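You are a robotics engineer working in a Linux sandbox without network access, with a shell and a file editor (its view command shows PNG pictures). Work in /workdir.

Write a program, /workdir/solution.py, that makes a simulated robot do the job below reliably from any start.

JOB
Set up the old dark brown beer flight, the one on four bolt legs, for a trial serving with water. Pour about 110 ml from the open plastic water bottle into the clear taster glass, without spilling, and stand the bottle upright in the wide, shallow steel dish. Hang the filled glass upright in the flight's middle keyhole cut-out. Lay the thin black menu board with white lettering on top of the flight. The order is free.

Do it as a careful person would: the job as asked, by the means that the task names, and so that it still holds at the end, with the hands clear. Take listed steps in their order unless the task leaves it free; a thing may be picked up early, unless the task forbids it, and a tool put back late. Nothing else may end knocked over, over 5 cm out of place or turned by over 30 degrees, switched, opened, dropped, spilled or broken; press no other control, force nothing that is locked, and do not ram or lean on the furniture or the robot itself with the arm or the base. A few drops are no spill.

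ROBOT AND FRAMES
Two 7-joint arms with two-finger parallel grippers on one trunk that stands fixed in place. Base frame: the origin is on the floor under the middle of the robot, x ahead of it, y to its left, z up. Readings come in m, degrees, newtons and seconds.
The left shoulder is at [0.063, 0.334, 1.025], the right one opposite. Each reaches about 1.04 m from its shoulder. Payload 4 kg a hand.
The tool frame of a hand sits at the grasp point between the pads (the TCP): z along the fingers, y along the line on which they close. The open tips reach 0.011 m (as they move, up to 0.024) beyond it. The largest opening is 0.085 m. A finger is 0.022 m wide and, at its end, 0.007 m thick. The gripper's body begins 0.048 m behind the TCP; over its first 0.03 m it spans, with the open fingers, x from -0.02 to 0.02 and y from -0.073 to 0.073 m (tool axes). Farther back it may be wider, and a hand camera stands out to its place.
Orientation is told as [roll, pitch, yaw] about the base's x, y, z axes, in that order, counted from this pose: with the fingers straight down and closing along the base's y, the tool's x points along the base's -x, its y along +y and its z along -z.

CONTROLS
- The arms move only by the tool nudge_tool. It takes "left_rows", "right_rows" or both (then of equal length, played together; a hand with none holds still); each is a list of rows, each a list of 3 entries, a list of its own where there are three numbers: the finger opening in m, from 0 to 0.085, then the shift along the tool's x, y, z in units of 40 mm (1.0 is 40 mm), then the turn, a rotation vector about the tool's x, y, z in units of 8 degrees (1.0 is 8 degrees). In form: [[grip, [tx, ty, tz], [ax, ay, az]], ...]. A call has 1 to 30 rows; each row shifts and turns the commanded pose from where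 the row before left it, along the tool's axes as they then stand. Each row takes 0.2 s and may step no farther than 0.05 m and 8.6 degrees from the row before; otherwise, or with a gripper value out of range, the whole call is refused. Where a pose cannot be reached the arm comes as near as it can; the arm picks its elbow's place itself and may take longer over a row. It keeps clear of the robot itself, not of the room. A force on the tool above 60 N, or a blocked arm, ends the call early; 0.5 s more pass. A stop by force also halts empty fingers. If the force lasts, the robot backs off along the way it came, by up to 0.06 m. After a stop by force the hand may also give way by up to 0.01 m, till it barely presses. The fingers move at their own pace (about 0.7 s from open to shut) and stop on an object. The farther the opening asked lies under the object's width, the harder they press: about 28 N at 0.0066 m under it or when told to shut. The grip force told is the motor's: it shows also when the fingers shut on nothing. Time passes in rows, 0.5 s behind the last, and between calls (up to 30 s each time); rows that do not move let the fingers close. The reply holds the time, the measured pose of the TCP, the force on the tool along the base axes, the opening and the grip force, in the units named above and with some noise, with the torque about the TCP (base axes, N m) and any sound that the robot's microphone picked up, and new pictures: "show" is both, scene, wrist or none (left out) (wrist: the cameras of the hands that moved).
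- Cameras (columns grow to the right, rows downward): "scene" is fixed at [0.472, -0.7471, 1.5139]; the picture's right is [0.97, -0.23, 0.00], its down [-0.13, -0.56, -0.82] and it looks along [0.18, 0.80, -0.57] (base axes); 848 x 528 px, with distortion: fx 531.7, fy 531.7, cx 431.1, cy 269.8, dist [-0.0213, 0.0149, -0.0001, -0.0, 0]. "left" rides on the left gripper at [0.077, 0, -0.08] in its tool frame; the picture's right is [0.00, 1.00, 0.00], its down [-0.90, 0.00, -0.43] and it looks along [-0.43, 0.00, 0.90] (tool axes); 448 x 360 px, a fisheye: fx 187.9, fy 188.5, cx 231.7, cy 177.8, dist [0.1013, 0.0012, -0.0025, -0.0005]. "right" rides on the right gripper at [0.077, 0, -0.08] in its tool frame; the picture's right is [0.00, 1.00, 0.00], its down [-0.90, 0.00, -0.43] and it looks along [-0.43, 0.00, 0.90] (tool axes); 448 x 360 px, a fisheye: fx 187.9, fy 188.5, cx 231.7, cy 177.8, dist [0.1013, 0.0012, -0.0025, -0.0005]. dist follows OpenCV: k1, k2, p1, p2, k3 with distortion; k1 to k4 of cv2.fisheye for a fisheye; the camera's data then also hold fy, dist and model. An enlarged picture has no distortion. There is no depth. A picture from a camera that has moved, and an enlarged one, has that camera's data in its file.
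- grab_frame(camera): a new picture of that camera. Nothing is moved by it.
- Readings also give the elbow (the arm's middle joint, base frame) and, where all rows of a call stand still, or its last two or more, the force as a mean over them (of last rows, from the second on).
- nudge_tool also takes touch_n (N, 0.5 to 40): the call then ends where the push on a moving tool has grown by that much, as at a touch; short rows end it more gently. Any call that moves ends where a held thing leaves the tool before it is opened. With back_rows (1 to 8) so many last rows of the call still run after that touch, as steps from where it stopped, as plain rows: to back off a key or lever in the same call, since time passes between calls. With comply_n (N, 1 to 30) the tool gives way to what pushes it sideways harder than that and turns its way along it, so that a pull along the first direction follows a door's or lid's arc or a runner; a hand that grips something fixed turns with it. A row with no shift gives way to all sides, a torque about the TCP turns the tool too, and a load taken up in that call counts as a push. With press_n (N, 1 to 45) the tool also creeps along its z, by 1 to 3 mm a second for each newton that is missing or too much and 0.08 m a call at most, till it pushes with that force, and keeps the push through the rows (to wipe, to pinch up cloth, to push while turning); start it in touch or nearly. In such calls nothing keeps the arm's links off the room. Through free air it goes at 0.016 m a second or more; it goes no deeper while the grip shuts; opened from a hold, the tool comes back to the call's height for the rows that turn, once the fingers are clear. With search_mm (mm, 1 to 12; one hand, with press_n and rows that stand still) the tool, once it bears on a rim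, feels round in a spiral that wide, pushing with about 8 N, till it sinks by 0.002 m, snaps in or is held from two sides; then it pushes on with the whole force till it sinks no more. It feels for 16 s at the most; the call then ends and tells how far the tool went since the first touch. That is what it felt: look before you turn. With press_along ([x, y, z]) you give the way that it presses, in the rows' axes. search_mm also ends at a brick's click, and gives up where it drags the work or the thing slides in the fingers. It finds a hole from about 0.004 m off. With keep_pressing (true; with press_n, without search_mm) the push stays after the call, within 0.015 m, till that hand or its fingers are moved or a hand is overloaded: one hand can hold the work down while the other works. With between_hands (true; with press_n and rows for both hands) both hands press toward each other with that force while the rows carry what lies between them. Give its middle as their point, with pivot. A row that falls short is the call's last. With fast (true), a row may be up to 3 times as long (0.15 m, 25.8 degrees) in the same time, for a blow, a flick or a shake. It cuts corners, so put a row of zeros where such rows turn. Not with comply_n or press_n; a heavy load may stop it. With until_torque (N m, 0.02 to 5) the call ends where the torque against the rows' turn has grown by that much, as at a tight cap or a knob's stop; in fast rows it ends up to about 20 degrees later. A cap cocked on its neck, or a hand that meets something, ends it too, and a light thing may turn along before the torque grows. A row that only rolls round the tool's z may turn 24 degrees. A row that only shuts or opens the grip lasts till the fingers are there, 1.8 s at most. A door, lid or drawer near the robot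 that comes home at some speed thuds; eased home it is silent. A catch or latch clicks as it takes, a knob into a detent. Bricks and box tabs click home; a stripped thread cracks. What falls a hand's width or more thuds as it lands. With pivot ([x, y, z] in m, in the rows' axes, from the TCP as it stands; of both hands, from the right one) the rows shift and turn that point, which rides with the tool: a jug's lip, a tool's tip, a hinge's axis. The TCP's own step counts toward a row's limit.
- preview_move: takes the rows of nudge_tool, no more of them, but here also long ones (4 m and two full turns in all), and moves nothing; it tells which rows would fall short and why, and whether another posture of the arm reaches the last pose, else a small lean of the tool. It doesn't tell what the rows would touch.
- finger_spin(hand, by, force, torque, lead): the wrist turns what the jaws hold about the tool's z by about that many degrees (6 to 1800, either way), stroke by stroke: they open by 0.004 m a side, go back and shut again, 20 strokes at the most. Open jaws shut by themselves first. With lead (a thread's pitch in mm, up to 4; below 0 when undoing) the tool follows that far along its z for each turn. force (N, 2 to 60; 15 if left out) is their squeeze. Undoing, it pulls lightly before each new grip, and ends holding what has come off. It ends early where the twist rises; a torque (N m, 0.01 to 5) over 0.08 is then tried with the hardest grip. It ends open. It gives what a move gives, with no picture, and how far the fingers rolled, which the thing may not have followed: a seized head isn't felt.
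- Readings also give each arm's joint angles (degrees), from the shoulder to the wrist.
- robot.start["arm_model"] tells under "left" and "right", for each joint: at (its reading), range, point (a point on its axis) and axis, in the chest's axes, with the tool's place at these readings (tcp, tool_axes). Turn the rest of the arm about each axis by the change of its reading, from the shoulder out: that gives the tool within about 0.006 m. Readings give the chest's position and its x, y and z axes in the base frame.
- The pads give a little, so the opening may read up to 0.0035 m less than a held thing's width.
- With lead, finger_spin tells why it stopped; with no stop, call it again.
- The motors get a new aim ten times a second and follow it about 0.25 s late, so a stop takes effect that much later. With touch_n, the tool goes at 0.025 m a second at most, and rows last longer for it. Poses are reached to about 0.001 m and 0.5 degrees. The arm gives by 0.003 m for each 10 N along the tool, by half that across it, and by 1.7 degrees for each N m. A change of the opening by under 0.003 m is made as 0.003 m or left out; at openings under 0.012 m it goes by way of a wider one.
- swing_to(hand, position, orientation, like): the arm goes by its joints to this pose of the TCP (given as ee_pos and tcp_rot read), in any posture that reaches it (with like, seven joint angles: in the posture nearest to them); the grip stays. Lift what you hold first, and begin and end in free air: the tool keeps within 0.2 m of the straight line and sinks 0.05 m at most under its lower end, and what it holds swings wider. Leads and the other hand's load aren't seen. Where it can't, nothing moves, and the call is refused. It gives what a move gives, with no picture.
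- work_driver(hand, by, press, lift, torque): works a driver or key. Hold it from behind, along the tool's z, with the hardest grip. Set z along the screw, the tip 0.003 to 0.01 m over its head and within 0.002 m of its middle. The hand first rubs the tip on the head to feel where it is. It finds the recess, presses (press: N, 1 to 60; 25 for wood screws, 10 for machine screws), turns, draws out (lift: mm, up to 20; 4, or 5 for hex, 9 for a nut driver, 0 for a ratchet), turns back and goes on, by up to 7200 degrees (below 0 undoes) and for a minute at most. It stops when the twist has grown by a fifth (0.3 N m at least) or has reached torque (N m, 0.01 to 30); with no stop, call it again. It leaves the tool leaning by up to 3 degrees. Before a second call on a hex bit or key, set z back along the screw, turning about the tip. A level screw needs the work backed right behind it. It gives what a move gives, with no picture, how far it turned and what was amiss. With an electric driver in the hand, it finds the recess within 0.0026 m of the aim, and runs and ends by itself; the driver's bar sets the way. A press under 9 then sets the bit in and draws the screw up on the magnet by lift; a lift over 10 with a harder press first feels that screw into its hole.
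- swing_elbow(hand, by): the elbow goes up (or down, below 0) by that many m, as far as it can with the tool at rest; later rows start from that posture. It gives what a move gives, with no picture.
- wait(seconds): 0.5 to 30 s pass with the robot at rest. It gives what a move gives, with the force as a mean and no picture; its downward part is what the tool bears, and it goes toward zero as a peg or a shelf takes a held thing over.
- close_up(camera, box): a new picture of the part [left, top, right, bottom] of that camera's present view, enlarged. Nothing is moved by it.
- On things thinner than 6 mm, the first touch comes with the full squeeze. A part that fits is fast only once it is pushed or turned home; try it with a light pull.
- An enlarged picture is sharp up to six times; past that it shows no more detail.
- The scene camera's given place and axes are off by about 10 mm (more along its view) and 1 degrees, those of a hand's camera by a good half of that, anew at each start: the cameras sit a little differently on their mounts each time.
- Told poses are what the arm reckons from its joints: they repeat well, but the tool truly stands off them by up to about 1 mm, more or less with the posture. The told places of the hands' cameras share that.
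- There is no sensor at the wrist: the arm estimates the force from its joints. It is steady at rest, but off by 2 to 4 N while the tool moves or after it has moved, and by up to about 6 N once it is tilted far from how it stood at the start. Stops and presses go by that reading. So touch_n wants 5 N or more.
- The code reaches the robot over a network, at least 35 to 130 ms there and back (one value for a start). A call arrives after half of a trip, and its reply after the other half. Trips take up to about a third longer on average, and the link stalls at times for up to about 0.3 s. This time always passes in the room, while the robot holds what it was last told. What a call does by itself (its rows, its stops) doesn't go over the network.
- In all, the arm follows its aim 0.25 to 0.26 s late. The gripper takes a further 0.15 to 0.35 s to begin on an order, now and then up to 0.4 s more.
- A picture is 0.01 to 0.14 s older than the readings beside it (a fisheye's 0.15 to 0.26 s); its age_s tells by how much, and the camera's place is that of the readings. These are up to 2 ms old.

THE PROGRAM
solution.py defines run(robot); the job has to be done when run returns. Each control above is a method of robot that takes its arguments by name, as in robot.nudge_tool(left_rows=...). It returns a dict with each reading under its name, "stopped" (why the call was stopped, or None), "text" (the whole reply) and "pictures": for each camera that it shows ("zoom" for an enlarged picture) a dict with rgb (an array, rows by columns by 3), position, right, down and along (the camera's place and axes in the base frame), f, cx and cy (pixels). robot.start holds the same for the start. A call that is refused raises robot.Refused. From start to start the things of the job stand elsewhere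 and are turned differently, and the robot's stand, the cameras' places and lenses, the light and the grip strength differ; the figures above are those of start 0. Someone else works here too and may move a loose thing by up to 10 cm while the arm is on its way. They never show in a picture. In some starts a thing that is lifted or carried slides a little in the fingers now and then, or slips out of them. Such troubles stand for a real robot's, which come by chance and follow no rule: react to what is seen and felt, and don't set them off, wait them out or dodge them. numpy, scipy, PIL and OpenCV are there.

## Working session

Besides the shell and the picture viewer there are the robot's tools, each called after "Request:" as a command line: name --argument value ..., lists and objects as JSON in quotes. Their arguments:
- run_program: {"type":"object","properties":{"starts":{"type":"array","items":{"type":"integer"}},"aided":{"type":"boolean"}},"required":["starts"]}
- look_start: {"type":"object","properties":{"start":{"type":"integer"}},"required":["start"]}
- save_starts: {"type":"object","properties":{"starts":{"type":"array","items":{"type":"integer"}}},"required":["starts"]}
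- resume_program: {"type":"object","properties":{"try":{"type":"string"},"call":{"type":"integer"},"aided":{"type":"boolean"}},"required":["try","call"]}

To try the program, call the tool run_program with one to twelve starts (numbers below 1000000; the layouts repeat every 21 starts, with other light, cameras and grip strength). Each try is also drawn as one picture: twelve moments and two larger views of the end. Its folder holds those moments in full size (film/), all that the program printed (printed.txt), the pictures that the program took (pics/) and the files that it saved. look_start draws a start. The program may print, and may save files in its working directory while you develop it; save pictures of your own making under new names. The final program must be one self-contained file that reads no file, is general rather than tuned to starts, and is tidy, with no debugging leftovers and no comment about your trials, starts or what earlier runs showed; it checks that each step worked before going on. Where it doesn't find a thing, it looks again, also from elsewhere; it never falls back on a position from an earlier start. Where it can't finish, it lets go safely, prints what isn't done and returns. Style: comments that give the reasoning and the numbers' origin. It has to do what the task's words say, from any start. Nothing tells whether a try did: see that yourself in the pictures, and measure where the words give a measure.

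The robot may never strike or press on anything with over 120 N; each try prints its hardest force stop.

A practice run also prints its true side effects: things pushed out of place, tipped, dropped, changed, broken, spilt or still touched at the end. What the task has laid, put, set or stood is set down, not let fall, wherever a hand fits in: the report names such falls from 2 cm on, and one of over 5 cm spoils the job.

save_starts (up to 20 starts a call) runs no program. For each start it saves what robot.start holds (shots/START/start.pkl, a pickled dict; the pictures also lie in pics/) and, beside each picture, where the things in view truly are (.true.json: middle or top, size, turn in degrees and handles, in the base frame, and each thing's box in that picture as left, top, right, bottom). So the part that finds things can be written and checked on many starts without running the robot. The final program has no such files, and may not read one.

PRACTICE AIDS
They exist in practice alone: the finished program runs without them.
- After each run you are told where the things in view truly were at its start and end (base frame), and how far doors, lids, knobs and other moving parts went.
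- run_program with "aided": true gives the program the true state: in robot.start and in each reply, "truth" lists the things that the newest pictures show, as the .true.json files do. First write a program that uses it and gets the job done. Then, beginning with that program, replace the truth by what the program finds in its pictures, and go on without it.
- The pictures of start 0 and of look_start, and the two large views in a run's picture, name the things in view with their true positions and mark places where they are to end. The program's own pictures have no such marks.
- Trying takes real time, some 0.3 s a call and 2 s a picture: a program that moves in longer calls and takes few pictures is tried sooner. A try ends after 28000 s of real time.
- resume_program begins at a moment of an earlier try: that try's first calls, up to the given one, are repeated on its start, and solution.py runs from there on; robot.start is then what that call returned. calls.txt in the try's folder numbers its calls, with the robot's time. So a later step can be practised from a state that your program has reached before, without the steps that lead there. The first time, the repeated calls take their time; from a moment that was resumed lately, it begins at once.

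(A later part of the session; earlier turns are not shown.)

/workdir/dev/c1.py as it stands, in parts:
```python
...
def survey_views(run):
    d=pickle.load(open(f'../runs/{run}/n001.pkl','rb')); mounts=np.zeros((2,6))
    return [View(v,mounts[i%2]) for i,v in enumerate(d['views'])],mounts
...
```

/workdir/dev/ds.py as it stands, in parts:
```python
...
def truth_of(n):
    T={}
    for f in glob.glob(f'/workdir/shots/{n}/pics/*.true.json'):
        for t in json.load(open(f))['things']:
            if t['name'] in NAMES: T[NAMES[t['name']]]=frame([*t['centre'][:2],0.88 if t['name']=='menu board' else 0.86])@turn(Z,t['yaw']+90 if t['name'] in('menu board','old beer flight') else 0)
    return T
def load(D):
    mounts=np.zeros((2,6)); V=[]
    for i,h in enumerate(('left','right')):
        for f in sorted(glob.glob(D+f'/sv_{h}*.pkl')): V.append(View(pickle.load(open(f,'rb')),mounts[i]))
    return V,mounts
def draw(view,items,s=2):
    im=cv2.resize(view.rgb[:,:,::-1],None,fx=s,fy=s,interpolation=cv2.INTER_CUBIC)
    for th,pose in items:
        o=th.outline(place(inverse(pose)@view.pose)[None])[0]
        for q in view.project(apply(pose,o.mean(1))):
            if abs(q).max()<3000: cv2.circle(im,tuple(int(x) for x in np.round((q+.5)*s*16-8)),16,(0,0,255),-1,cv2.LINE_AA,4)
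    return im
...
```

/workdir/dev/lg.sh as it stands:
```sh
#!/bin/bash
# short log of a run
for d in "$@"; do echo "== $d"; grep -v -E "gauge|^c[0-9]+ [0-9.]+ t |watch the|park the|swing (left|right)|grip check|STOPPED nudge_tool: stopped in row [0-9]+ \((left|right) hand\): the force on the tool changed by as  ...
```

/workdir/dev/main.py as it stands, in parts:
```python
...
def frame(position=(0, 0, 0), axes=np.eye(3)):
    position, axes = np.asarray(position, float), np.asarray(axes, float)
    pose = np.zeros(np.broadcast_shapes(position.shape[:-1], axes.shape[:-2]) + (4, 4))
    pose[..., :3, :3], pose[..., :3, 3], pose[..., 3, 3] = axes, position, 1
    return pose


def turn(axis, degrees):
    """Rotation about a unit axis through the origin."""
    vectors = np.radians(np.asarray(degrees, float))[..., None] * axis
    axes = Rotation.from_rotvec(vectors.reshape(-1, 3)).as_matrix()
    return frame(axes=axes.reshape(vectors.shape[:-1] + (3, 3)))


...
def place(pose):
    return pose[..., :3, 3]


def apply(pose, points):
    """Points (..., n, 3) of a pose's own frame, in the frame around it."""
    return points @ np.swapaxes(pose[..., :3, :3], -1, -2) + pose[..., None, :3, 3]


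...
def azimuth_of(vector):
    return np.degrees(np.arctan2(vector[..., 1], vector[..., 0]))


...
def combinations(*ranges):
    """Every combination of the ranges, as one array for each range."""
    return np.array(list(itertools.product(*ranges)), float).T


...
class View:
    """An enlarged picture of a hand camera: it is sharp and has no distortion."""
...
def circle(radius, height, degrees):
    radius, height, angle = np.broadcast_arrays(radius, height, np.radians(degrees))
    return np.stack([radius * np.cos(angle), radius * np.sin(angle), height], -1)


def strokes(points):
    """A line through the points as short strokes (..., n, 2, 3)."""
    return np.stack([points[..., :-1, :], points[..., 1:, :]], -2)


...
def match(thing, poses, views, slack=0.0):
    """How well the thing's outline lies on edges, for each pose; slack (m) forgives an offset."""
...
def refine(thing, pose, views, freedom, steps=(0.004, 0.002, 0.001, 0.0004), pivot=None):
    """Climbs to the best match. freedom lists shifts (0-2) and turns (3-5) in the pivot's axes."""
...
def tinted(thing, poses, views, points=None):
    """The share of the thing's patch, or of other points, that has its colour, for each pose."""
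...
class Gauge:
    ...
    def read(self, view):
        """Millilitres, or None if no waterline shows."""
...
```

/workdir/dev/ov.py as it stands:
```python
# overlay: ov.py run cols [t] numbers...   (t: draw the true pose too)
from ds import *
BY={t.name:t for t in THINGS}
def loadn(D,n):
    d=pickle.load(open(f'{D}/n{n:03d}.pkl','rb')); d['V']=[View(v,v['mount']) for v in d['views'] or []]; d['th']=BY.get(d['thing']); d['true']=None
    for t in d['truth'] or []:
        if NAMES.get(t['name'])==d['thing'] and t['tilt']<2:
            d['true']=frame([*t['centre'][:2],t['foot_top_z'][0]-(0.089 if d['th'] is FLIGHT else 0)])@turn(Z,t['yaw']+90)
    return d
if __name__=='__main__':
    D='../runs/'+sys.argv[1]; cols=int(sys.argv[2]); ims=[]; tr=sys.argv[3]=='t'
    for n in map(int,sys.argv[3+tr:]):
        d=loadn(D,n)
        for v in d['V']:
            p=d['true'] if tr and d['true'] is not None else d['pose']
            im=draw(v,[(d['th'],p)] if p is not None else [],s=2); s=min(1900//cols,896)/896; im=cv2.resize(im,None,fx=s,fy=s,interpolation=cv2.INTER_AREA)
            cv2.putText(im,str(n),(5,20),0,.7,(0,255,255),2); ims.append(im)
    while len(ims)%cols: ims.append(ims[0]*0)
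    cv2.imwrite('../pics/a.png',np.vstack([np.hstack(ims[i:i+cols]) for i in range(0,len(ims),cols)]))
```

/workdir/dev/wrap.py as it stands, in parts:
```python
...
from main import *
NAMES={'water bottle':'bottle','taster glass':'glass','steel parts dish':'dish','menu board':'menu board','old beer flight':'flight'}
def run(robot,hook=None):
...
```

View /workdir/pics/a.png

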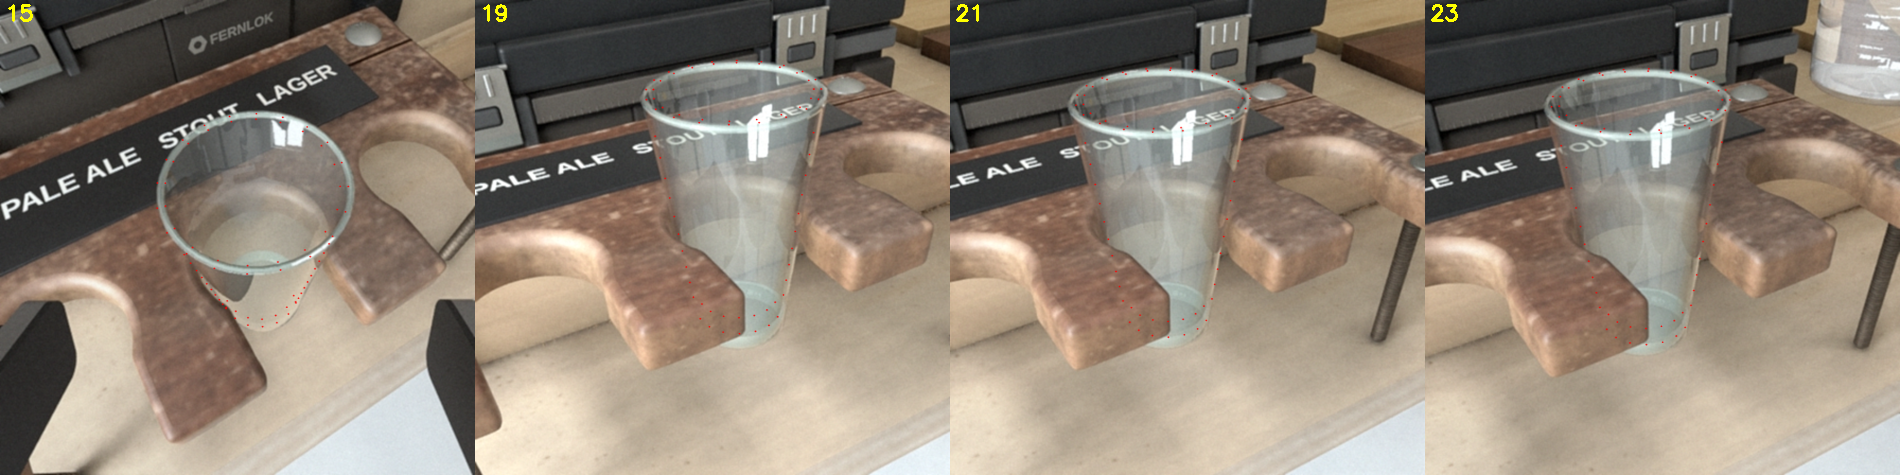

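```bash
cd /workdir/dev; cat > c3.py <<'EOF'
from ov import *
import re,os
def settle(thing,pose,view):
    sight = place(pose) + thing.height / 2 * Z - place(view.pose)
    starts = frame(np.outer(np.arange(-0.005, 0.0051, 0.001) / sight[2], sight)) @ pose
    return max((refine(thing, start, [view], [0, 1], steps=(0.002,0.001,0.0004)) for start in starts), key=lambda e:e[1])
R={}
for D in sorted(glob.glob('../runs/028_start*')+glob.glob('../runs/026_start*')):
    n=int(D.split('start')[1]); T=truth_of(n%21)
    for m in range(n%21+21,40,21):
        for k,v in truth_of(m).items(): T.setdefault(k,v)
    for k,name,s in re.findall(r'\[(\d+)\] detect (glass|bottle|dish) at [\d.]+: ([\d.]+)',open(D+'/log.txt').read()):
        d=loadn(D,int(k))
        if len(d['V'])!=1: continue
        p=d['pose']; key=name; t=T[name]
        if place(p)[2]>.87:
            if name!='glass': continue
            key='hung'; t=T['flight']@SEAT
        e=(place(p)-place(t))[:2]
        if np.linalg.norm(e)>.018: continue
        q,s2=settle(d['th'],p,d['V'][0]); e2=(place(q)-place(t))[:2]
        R.setdefault(key,[]).append((np.linalg.norm(e)*1e3,np.linalg.norm(e2)*1e3,float(s),s2,(place(q)-place(p))[2]*1e3,n,int(k)))
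for k,v in R.items():
    v=np.array(v); print(k,len(v)); 
    for i,w in enumerate(('old err','new err','old score','new score','dz')): print('   %-10s'%w,np.percentile(v[:,i],[0,5,50,95,100]).round(2))
    print('   worst',v[np.argsort(-v[:,1])[:4]][:,[5,6,0,1,4]].round(1).tolist())
EOF
time python3 c3.py
```

```text
bottle 72
   old err    [ 0.28  0.72  1.71 10.36 10.65]
   new err    [0.13 0.48 1.49 3.78 6.28]
   old score  [0.44 0.54 0.81 1.01 1.04]
   new score  [0.73 0.81 0.94 1.1  1.18]
   dz         [-5.   -3.45  0.    4.    5.  ]
   worst [[117.0, 18.0, 3.9, 6.3, -3.0], [117.0, 17.0, 4.6, 5.9, -3.0], [117.0, 16.0, 4.1, 4.8, -2.0], [112.0, 17.0, 3.1, 3.8, -5.0]]
glass 85
   old err    [ 0.4   0.57  1.8  15.99 17.52]
   new err    [ 0.4   0.49  1.6  17.54 18.98]
   old score  [0.5  0.68 0.81 1.04 1.15]
   new score  [0.56 0.72 0.86 1.11 1.17]
   dz         [-5. -3.  0.  3.  5.]
   worst [[100.0, 58.0, 17.3, 19.0, -2.0], [100.0, 59.0, 17.5, 18.1, -1.0], [109.0, 86.0, 17.0, 17.9, 3.0], [109.0, 102.0, 16.0, 17.8, 3.0]]
dish 22
   old err    [0.4  0.63 1.17 2.76 4.04]
   new err    [0.72 1.08 1.89 2.7  4.31]
   old score  [0.92 0.94 1.02 1.18 1.28]
   new score  [0.92 0.95 1.09 1.29 1.36]
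   dz         [-1.    0.    2.    3.95  4.  ]
   worst [[112.0, 66.0, 4.0, 4.3, 1.0], [109.0, 69.0, 1.2, 2.7, 2.0], [106.0, 52.0, 2.0, 2.6, 1.0], [101.0, 51.0, 0.9, 2.4, 3.0]]
hung 64
   old err    [ 0.42  0.71  3.23  9.68 13.89]
   new err    [ 0.74  0.86  2.8   6.31 12.4 ]
   old score  [0.46 0.5  0.59 0.8  0.89]
   new score  [0.53 0.56 0.64 0.86 0.94]
   dz         [-4. -3.  0.  3.  5.]
   worst [[117.0, 25.0, 6.7, 12.4, -2.0], [118.0, 21.0, 9.8, 11.2, 0.0], [119.0, 25.0, 3.1, 9.4, -4.0], [116.0, 38.0, 6.3, 6.3, 0.0]]
real	0m20.924s
user	0m19.361s
sys	0m1.373s
```

```bash
cd /workdir/dev; python3 ov.py 028_start119 6 24 70 73; ./lg.sh 028_start110 | grep -E "board|Trouble|in hand|width|grip az|detect bottle|down:" | grep -v -E "look for|take the|put the" | cut -c1-120 | head -50
```

```text
c26 44.3 [3] detect bottle at 0.859: 0.72 / 0.16
c26 44.3 [4] detect menu board at 0.879: 1.74 / 1.31
c27 77.8 grip az -90 pitch 65 
c31 86.9 [6] detect menu board at 0.879: 2.01 / 1.49
c34 89.2 [7] detect menu board at 0.879: 1.99 / 1.44
c36 92.7 width 0.0500 force 40.7
c37 94.1 Trouble while trying to lay the menu board on the flight: the left arm stopped: stopped in row 5 (left hand): t
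c53 118.4 [8] detect menu board at 0.879: 1.63 / 1.50
c53 118.4 grip az -89 pitch 65 
c57 131.9 [9] detect menu board at 0.879: 1.95 / 1.46
c60 134.3 [10] detect menu board at 0.879: 1.99 / 1.45
c62 138.0 width 0.0500 force 40.3
c63 140.0 Trouble while trying to lay the menu board on the flight: the left arm stopped: stopped in row 6 (left hand): 
c79 165.5 [11] detect menu board at 0.879: 1.64 / 1.22
c79 165.5 grip az -89 pitch 65 
c83 179.6 [12] detect menu board at 0.879: 1.88 / 1.51
c86 181.9 [13] detect menu board at 0.879: 1.89 / 1.44
c88 185.6 width 0.0500 force 40.7
c97 205.8 down: aim 0.0000 real 0.0008 force [-0.4, 0.0, 1.0]
c101 210.0 [15] detect menu board at 0.968: 1.18 / 0.91
c103 215.2 grip az -60 pitch 35 
c112 229.0 width 0.0648 force 40.6
c122 248.7 [19] in hand glass shift [ 0.6 0. -0. ] turn 0.0 width 0.0648
c126 253.8 [20] in hand glass shift [ 1.1 0.3 -0.7] turn 0.4 width 0.0648
c128 258.3 down: aim -0.0020 real 0.0000 force [-3.3, 0.3, 0.4]
c135 275.0 grip az -17 pitch 20 
c139 284.5 [22] detect bottle at 0.859: 0.94 / 0.00
c142 286.9 [23] detect bottle at 0.859: 0.81 / 0.00
c145 289.2 [24] detect bottle at 0.859: 0.70 / 0.00
c147 293.1 width 0.0580 force 40.8
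c153 309.8 Trouble while trying to pour the water: the right arm stopped: stopped in row 17 (right hand): the held thing
c171 344.7 [26] detect bottle at 0.859: 0.55 / 0.11
c174 354.4 grip az 53 pitch 30 
c178 362.7 [27] detect bottle at 0.859: 0.78 / 0.37
c181 365.1 [28] detect bottle at 0.859: 0.76 / 0.39
c184 367.3 [29] detect bottle at 0.859: 0.70 / 0.00
c186 371.1 width 0.0588 force 40.8
c195 387.3 [31] in hand bottle shift [-19.2 -0.4 9.4] turn 1.0 width 0.0580
c197 389.3 Trouble while trying to pour the water: the bottle has slid by 0.021 m in the fingers.
c202 405.3 down: aim 0.0061 real 0.0061 force [0.7, 2.9, -3.4]
c203 407.3 down: aim 0.0057 real 0.0057 force [1.2, 2.0, -4.1]
c206 413.0 grip az 39 pitch 20 
c210 418.7 [32] detect bottle at 0.859: 0.00 / 0.00
c210 418.7 Trouble while trying to pour the water: the bottle is no longer where it was.
c228 450.7 [33] detect bottle at 0.859: 0.41 / 0.16
c231 459.3 grip az 53 pitch 30 
c235 467.5 [34] detect bottle at 0.859: 0.84 / 0.38
c238 470.0 [35] detect bottle at 0.859: 0.80 / 0.33
c241 472.2 [36] detect bottle at 0.859: 0.72 / 0.00
c243 476.3 width 0.0580 force 40.1
```

View /workdir/pics/a.png

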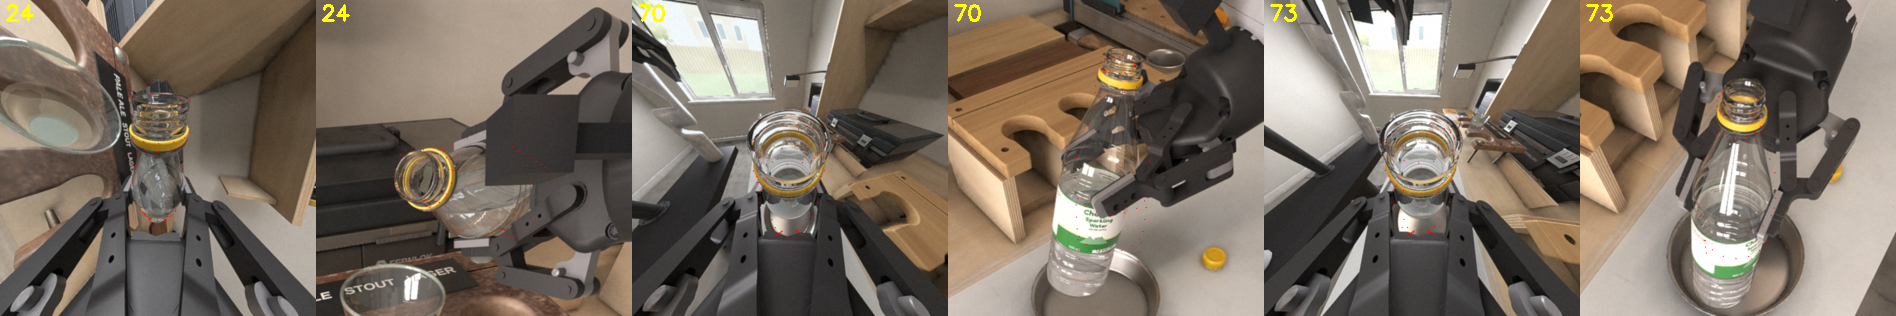

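```bash
cd /workdir/dev; python3 ov.py 028_start119 3 70; python3 - <<'EOF'
import cv2,glob
a=cv2.imread('/workdir/pics/a.png')[:,:1266]
f=sorted(glob.glob('/workdir/runs/028_start110/film/*')); print([x.split('/')[-1] for x in f])
cv2.imwrite('/workdir/pics/a.png',a)
EOF
grep -E "^c(14[7-9]|15[0-5]) " ../runs/028_start110/log.txt | cut -c1-150; grep -E "\[(24|26|31|33|34)\]" ../runs/028_start110/log.txt | cut -c1-140
```

```text
['00_0s.png', '01_35s.png', '02_84s.png', '03_110s.png', '04_144s.png', '05_177s.png', '06_222s.png', '07_269s.png', '08_338s.png', '09_427s.png', '10_504s.png', '11_600s.png']
c147 293.1 width 0.0580 force 40.8
c148 294.8 pour: 11 of 144, cost 2.8
c148 294.8 watch the glass: 36 of 54, cost 0.6
c148 294.8 watch the glass: 98 of 7776, cost 10.0
c148 294.8 route cost 4.2; watch az -30 pitch 20 at [0.62 0.17 1.01] cost 5.8
c149 302.9 swing left 6 off [ 3. -0.  3. -0.  1. -0. -1.]
c152 305.9 [25] detect glass at 0.908: 0.61 / 0.00 pos [0.7493 0.1009 0.9081]
c152 305.9 pour heading 105 hand -85
c153 309.8 STOPPED nudge_tool: stopped in row 17 (right hand): the held thing left the tool; the commanded pose is now the measured one
c153 309.8 Trouble while trying to pour the water: the right arm stopped: stopped in row 17 (right hand): the held thing left the tool; the commanded 
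c155 314.1 park the hand: 17 of 18, cost 1.1
c145 289.2 [24] detect bottle at 0.859: 0.70 / 0.00 pos [ 0.8156 -0.1552  0.8591]
c171 344.7 [26] detect bottle at 0.859: 0.55 / 0.11 pos [ 0.778  -0.0953  0.8591]
c195 387.3 [31] in hand bottle shift [-19.2  -0.4   9.4] turn 1.0 width 0.0580 pos [ 0.8124 -0.008   0.9737]
c228 450.7 [33] detect bottle at 0.859: 0.41 / 0.16 pos [ 0.7763 -0.0929  0.8591]
c235 467.5 [34] detect bottle at 0.859: 0.84 / 0.38 pos [ 0.7793 -0.0919  0.8591]
```

View /workdir/pics/a.png

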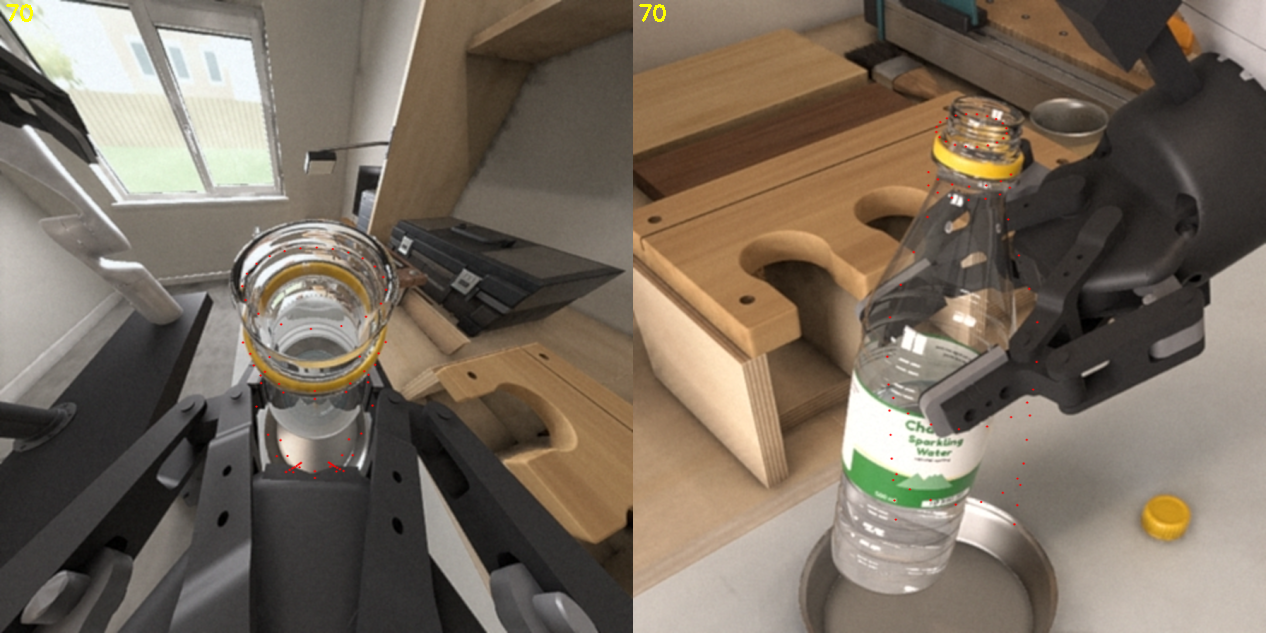

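```bash
cd /workdir/dev; cat > h1.py <<'EOF'
from ov import *
import re,main
def held2(tool, pose, views):
    def swivelled(pose, degrees):
        neck = pose @ NECK.on_bottle
        return frame(place(neck)) @ turn(tool[:3, 1], degrees) @ frame(axes=neck[:3, :3]) @ inverse(NECK.on_bottle)
    def fit(pose):
        facing = azimuth_of(place(inverse(pose) @ views[0].pose))
        near, sides = facing + np.linspace(-70, 70, 9), facing + np.repeat([-75, 75], 5)
        on_ring = np.r_[circle(0.0153, 0.198, near), circle(0.0153, 0.2005, near)]
        off_ring = np.r_[circle(0.0157, 0.195, near), circle(0.0172, 0.199, sides)]
        along, across = np.arange(-0.036, 0.0361, 0.001), np.arange(-0.002, 0.0021, 0.001)
        poses = frame(combinations(along, across, along).T @ tool[:3, :3].T) @ pose
        yellow = tinted(BOTTLE, poses, views[:1], on_ring) - tinted(BOTTLE, poses, views[:1], off_ring)
        if yellow.max() < 0.5:
            return None, -1
        likely = yellow > 0.6 * yellow.max()
        necks = poses[likely] @ NECK.on_bottle
        scores = match(NECK, necks, views, slack=0.0005) + 0.5 * yellow[likely] + W*tinted(BOTTLE, poses[likely], views[1:])
        neck = refine(NECK, necks[scores.argmax()], views, [0, 1, 2], steps=(0.0004,))[0]
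        poses = swivelled(neck @ inverse(NECK.on_bottle), np.arange(-8, 8.1, 0.5))
        s2 = match(BOTTLE, poses, views, slack=0.001) - gap(poses, P0)[1] / 100
        return poses[s2.argmax()], scores.max() * A + s2.max()
    P0 = pose
    F=[fit(p) for p in swivelled(pose, np.array([0, -12, 12]))]
    global last; last=[round(float(f[1]),2) for f in F]
    return max(F, key=lambda e: e[1])[0]
if __name__=='__main__':
    W,A=float(sys.argv[1]),float(sys.argv[2]); E=[]
    for D in sorted(glob.glob('../runs/02[1-8]_start*')):
        try: L=open(D+'/log.txt').read()
        except: continue
        for k in re.findall(r'\[(\d+)\] in hand bottle',L):
            d=loadn(D,int(k)); prior=d['tool']@inverse(d['grip']); new=held2(d['tool'],prior,d['V']); old=d['pose']
            t=[t for t in d['truth'] or [] if t['name']=='water bottle']
            mid=lambda p:apply(p,np.array([[0,0,.1065]]))[0]
            if t and new is not None and old is not None: E.append([np.linalg.norm(mid(p)-t[0]['centre'])*1e3 for p in(old,new)])
            if new is None or old is None or gap(old,new)[1]>3 or gap(old@NECK.on_bottle,new@NECK.on_bottle)[0]>.003:
                print(D[8:],k,last,'neck diff %.1f'%(gap(old@NECK.on_bottle,new@NECK.on_bottle)[0]*1e3) if new is not None and old is not None else None,'swivel old %.1f new %.1f'%(gap(prior,old)[1],gap(prior,new)[1]),np.round(E[-1],1) if t else '')
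    print(len(E),np.percentile(E,[50,90,100],axis=0).round(1))
EOF
time python3 h1.py 0.5 0.5
```

```text
021_start11 26 [1.0, 0.59, 0.8] neck diff 5.8 swivel old 0.0 new 0.5 [3.5 2. ]
021_start3 26 [1.04, 0.78, 0.56] neck diff 4.6 swivel old 2.5 new 1.0 [1.1 1.7]
021_start3 61 [1.15, 0.76, 0.74] neck diff 4.5 swivel old 1.5 new 0.0 [2.5 0.5]
022_start2 83 [0.81, 0.7, 0.54] neck diff 8.6 swivel old 1.0 new 0.0 [5.6 5.3]
022_start2 84 [0.81, 0.72, 0.58] neck diff 7.9 swivel old 0.0 new 4.0 [2.8 3.5]
026_start101 53 [1.13, 0.87, 0.71] neck diff 4.2 swivel old 0.1 new 0.0 
026_start103 52 [1.1, 0.71, 0.98] neck diff 3.7 swivel old 3.0 new 2.5 
026_start108 57 [0.81, 0.49, 0.74] neck diff 4.1 swivel old 0.5 new 2.5 
027_start3 65 [1.0, 0.71, 0.52] neck diff 5.0 swivel old 1.5 new 0.0 [2.5 1.6]
027_start4 22 [0.78, 0.6, 0.47] neck diff 6.3 swivel old 0.0 new 0.5 [7.1 1.5]
027_start4 57 [0.95, 0.77, 0.74] neck diff 3.8 swivel old 0.0 new 1.0 [2.  1.4]
028_start112 22 [0.61, 0.62, 0.6] neck diff 55.1 swivel old 1.0 new 9.0 
028_start112 24 [0.64, 0.42, 0.65] neck diff 2.5 swivel old 0.0 new 9.5 
028_start112 68 [0.85, 0.59, 0.74] neck diff 7.5 swivel old 0.5 new 1.0 
028_start116 88 [0.87, 0.58, 0.63] neck diff 4.5 swivel old 1.0 new 0.0 
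028_start119 24 [1.04, 0.95, 0.9] neck diff 3.0 swivel old 1.5 new 0.5 
38 [[2.5 1.9]
 [6.  5.5]
 [9.4 9.1]]
real	0m48.059s
user	1m31.057s
sys	0m2.433s
```

```bash
cd /workdir/dev; grep -E "ring|in hand bottle" ../runs/028_start112/log.txt | cut -c1-100; python3 ov.py 028_start112 4 22 24 26 28
```

```text
c104 222.3 ring 0.68 neck 0.38
c104 222.3 [20] in hand bottle shift [-5.6 -0.4 13.1] turn 3.0 width 0.0596 pos [ 0.8047 -0.0294  0.
c115 235.1 ring 0.72 neck 0.44
c115 235.1 [22] in hand bottle shift [ -2.1   1.6 -17. ] turn 1.0 width 0.0596 pos [ 0.7813 -0.0338 
c128 258.1 ring 0.90 neck 0.41
c128 258.1 [24] in hand bottle shift [1.7 1.5 3.1] turn 0.0 width 0.0596 pos [ 0.8316 -0.022   0.996
c134 266.5 ring 1.00 neck 0.58
c134 266.5 [26] in hand bottle shift [0.  1.8 3.9] turn 2.0 width 0.0596 pos [ 0.8543 -0.0902  1.015
c140 272.5 ring 1.00 neck 0.42
c140 272.5 [28] in hand bottle shift [ 0.1  0.6 -0.8] turn 1.0 width 0.0596 pos [ 0.8514 -0.1038  1.
c229 344.6 ring 1.00 neck 0.37
c229 344.6 [67] in hand bottle shift [ 0.6 -1.6  0.1] turn 0.0 width 0.0591 pos [ 0.6166 -0.2886  0.
c233 348.9 ring 1.00 neck 0.34
c233 348.9 [68] in hand bottle shift [ 0.5 -2.4  2.4] turn 0.5 width 0.0591 pos [ 0.6173 -0.2872  0.
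```

View /workdir/pics/a.png

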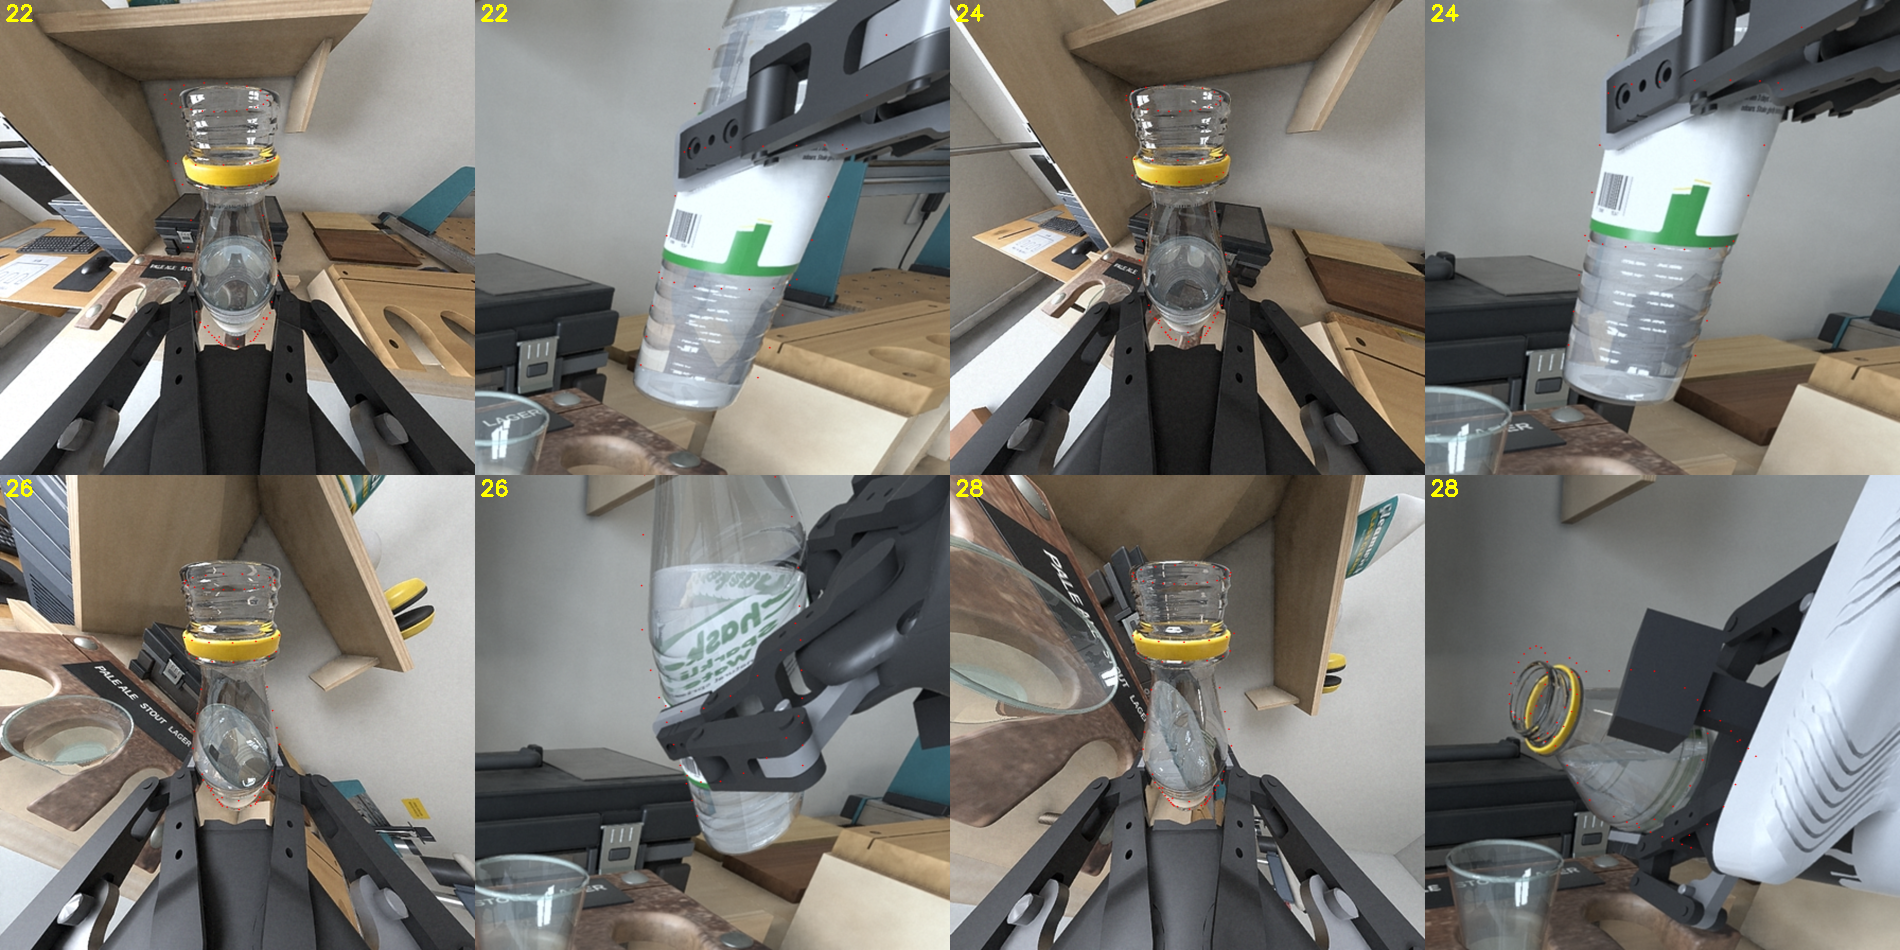

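```bash
cd /workdir/dev; python3 - <<'EOF'
from c1 import *
ims=[]
for run in('028_start112','028_start117'):
    V,m=survey_views(run); ims.append(np.hstack([v.rgb[:,:,::-1] for v in (V[0],V[1],V[2],V[7])]))
cv2.imwrite('../pics/a.png',np.vstack(ims)); print(V[0].f,V[2].f)
EOF
```

```text
248.9 226.3
```

View /workdir/pics/a.png

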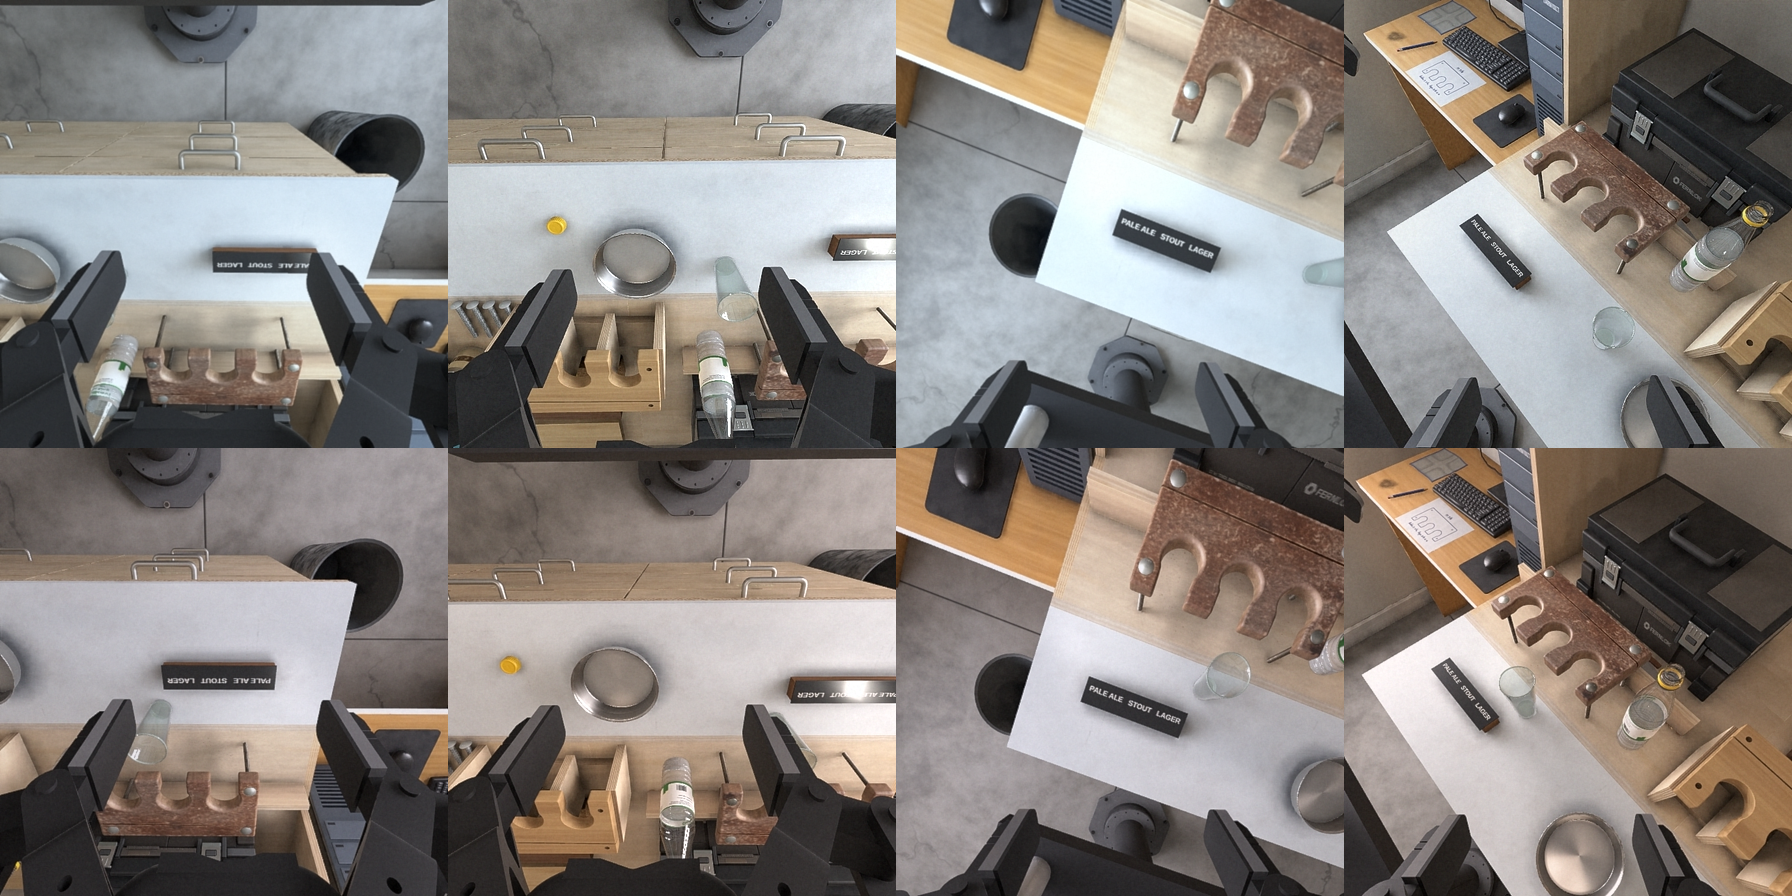

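```bash
cd /workdir/dev; cat > c4.py <<'EOF'
from c1 import *
from scipy.optimize import minimize
class Fingers:
    height=0; size=.05
    def __init__(s,p): s.set(p)
    def set(s,p):
        x0,x1,y0,y1,z1,z0=p
        def line(a,b,n): return strokes(np.linspace(a,b,n+1))
        one=np.concatenate([line((x0,y0,z0),(x0,y0,z1-.002),8),line((x0+.002,y0,z1),(x1-.002,y0,z1),6),line((x1,y0+.001,z1),(x1,y1-.001,z1),4),line((x1,y1,z1-.002),(x1,y1,z0),8),line((x1,y0,z1-.002),(x1,y0,z0),8)])
        s.rim=np.r_[one,one*[1,-1,1]]
    def outline(s,eyes): return np.broadcast_to(s.rim,(len(eyes),)+s.rim.shape)
def data():
    out=[]
    for D in sorted(glob.glob('../runs/028_start*')+glob.glob('../runs/026_start*')):
        d=pickle.load(open(D+'/n001.pkl','rb')); st=pickle.load(open(D+'/start.pkl','rb'))
        for i,side in enumerate(('left','right')):
            v=View(d['views'][i],d['views'][i]['mount'].copy())
            tool=frame(st[side+'_ee_pos'],Rotation.from_euler('xyz',st[side+'_tcp_rot'],degrees=True).as_matrix()@FINGERS_DOWN)
            out.append((D[-3:],side,v,tool))
    return out
if __name__=='__main__':
    S=data(); p=np.array([-.011,.011,.0425,.05,.011,-.022]); F=Fingers(p)
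    for it in range(3):
        P=[refine(F,t,[v],[0,1,2],steps=(.003,.002,.001,.0004,.0002)) for _,_,v,t in S]
        off=np.array([place(inverse(s[3])@q[0]) for s,q in zip(S,P)])*1e3
        print('mean',off.mean(0).round(2),'sd',off.std(0).round(2),'score',np.percentile([q[1] for q in P],[0,50,100]).round(2))
        def sc(x):
            F.set(p+np.r_[x,0]*1e-3); return -np.mean([match(F,q[0][None],[s[2]],0)[0] for s,q in zip(S,P)])
        x=minimize(sc,np.zeros(5),method='Nelder-Mead',options=dict(initial_simplex=np.r_[np.zeros((1,5)),np.eye(5)*.7],xatol=.03)).x; p=p+np.r_[x,0]*1e-3; F.set(p); print(p*1e3)
    for s,o,q in zip(S,off,P):
        if np.linalg.norm(o-off.mean(0))>2: print(s[0],s[1],(o-off.mean(0)).round(1),'%.2f'%q[1])
    cv2.imwrite('../pics/a.png',np.vstack([draw(S[i][2],[(F,P[i][0])],s=4)[950:1500,150:1650] for i in(25,34)]))
EOF
python3 c4.py
```

```text
mean [-0.73  0.35 -0.88] sd [2.27 0.79 1.31] score [1.02 1.19 1.44]
[-10.0878  11.061   42.6018  49.6273  11.1864 -22.    ]
mean [-0.76  0.39 -0.77] sd [2.09 0.81 1.26] score [1.21 1.5  1.71]
[-10.2445  11.0604  42.6678  49.6297  11.3227 -22.    ]
mean [-0.77  0.4  -0.77] sd [2.08 0.81 1.23] score [1.21 1.5  1.71]
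[-10.3218  11.058   42.705   49.6193  11.3984 -22.    ]
101 right [ 4.8 -0.6 -1.6] 1.43
102 left [ 2.  -0.2 -1.2] 1.59
102 right [ 1.   1.2 -1.4] 1.24
103 right [-2.6  0.4  0.6] 1.66
105 right [ 2.   0.4 -0.8] 1.49
106 right [ 2.4 -0.2 -1.2] 1.35
108 right [-1.8  1.  -0.4] 1.21
110 right [1.6 1.2 0.6] 1.71
111 left [ 1.4 -0.8 -1.8] 1.26
112 left [-0.6  1.2 -1.6] 1.50
112 right [-7.2  3.   3. ] 1.62
113 right [-3.  -1.   1.2] 1.61
116 right [-4.2  0.6  1.4] 1.50
117 right [-3.8 -0.2  3.8] 1.50
118 right [ 4.  -0.2 -1.4] 1.31
119 right [-1.4 -1.2  2. ] 1.47
```

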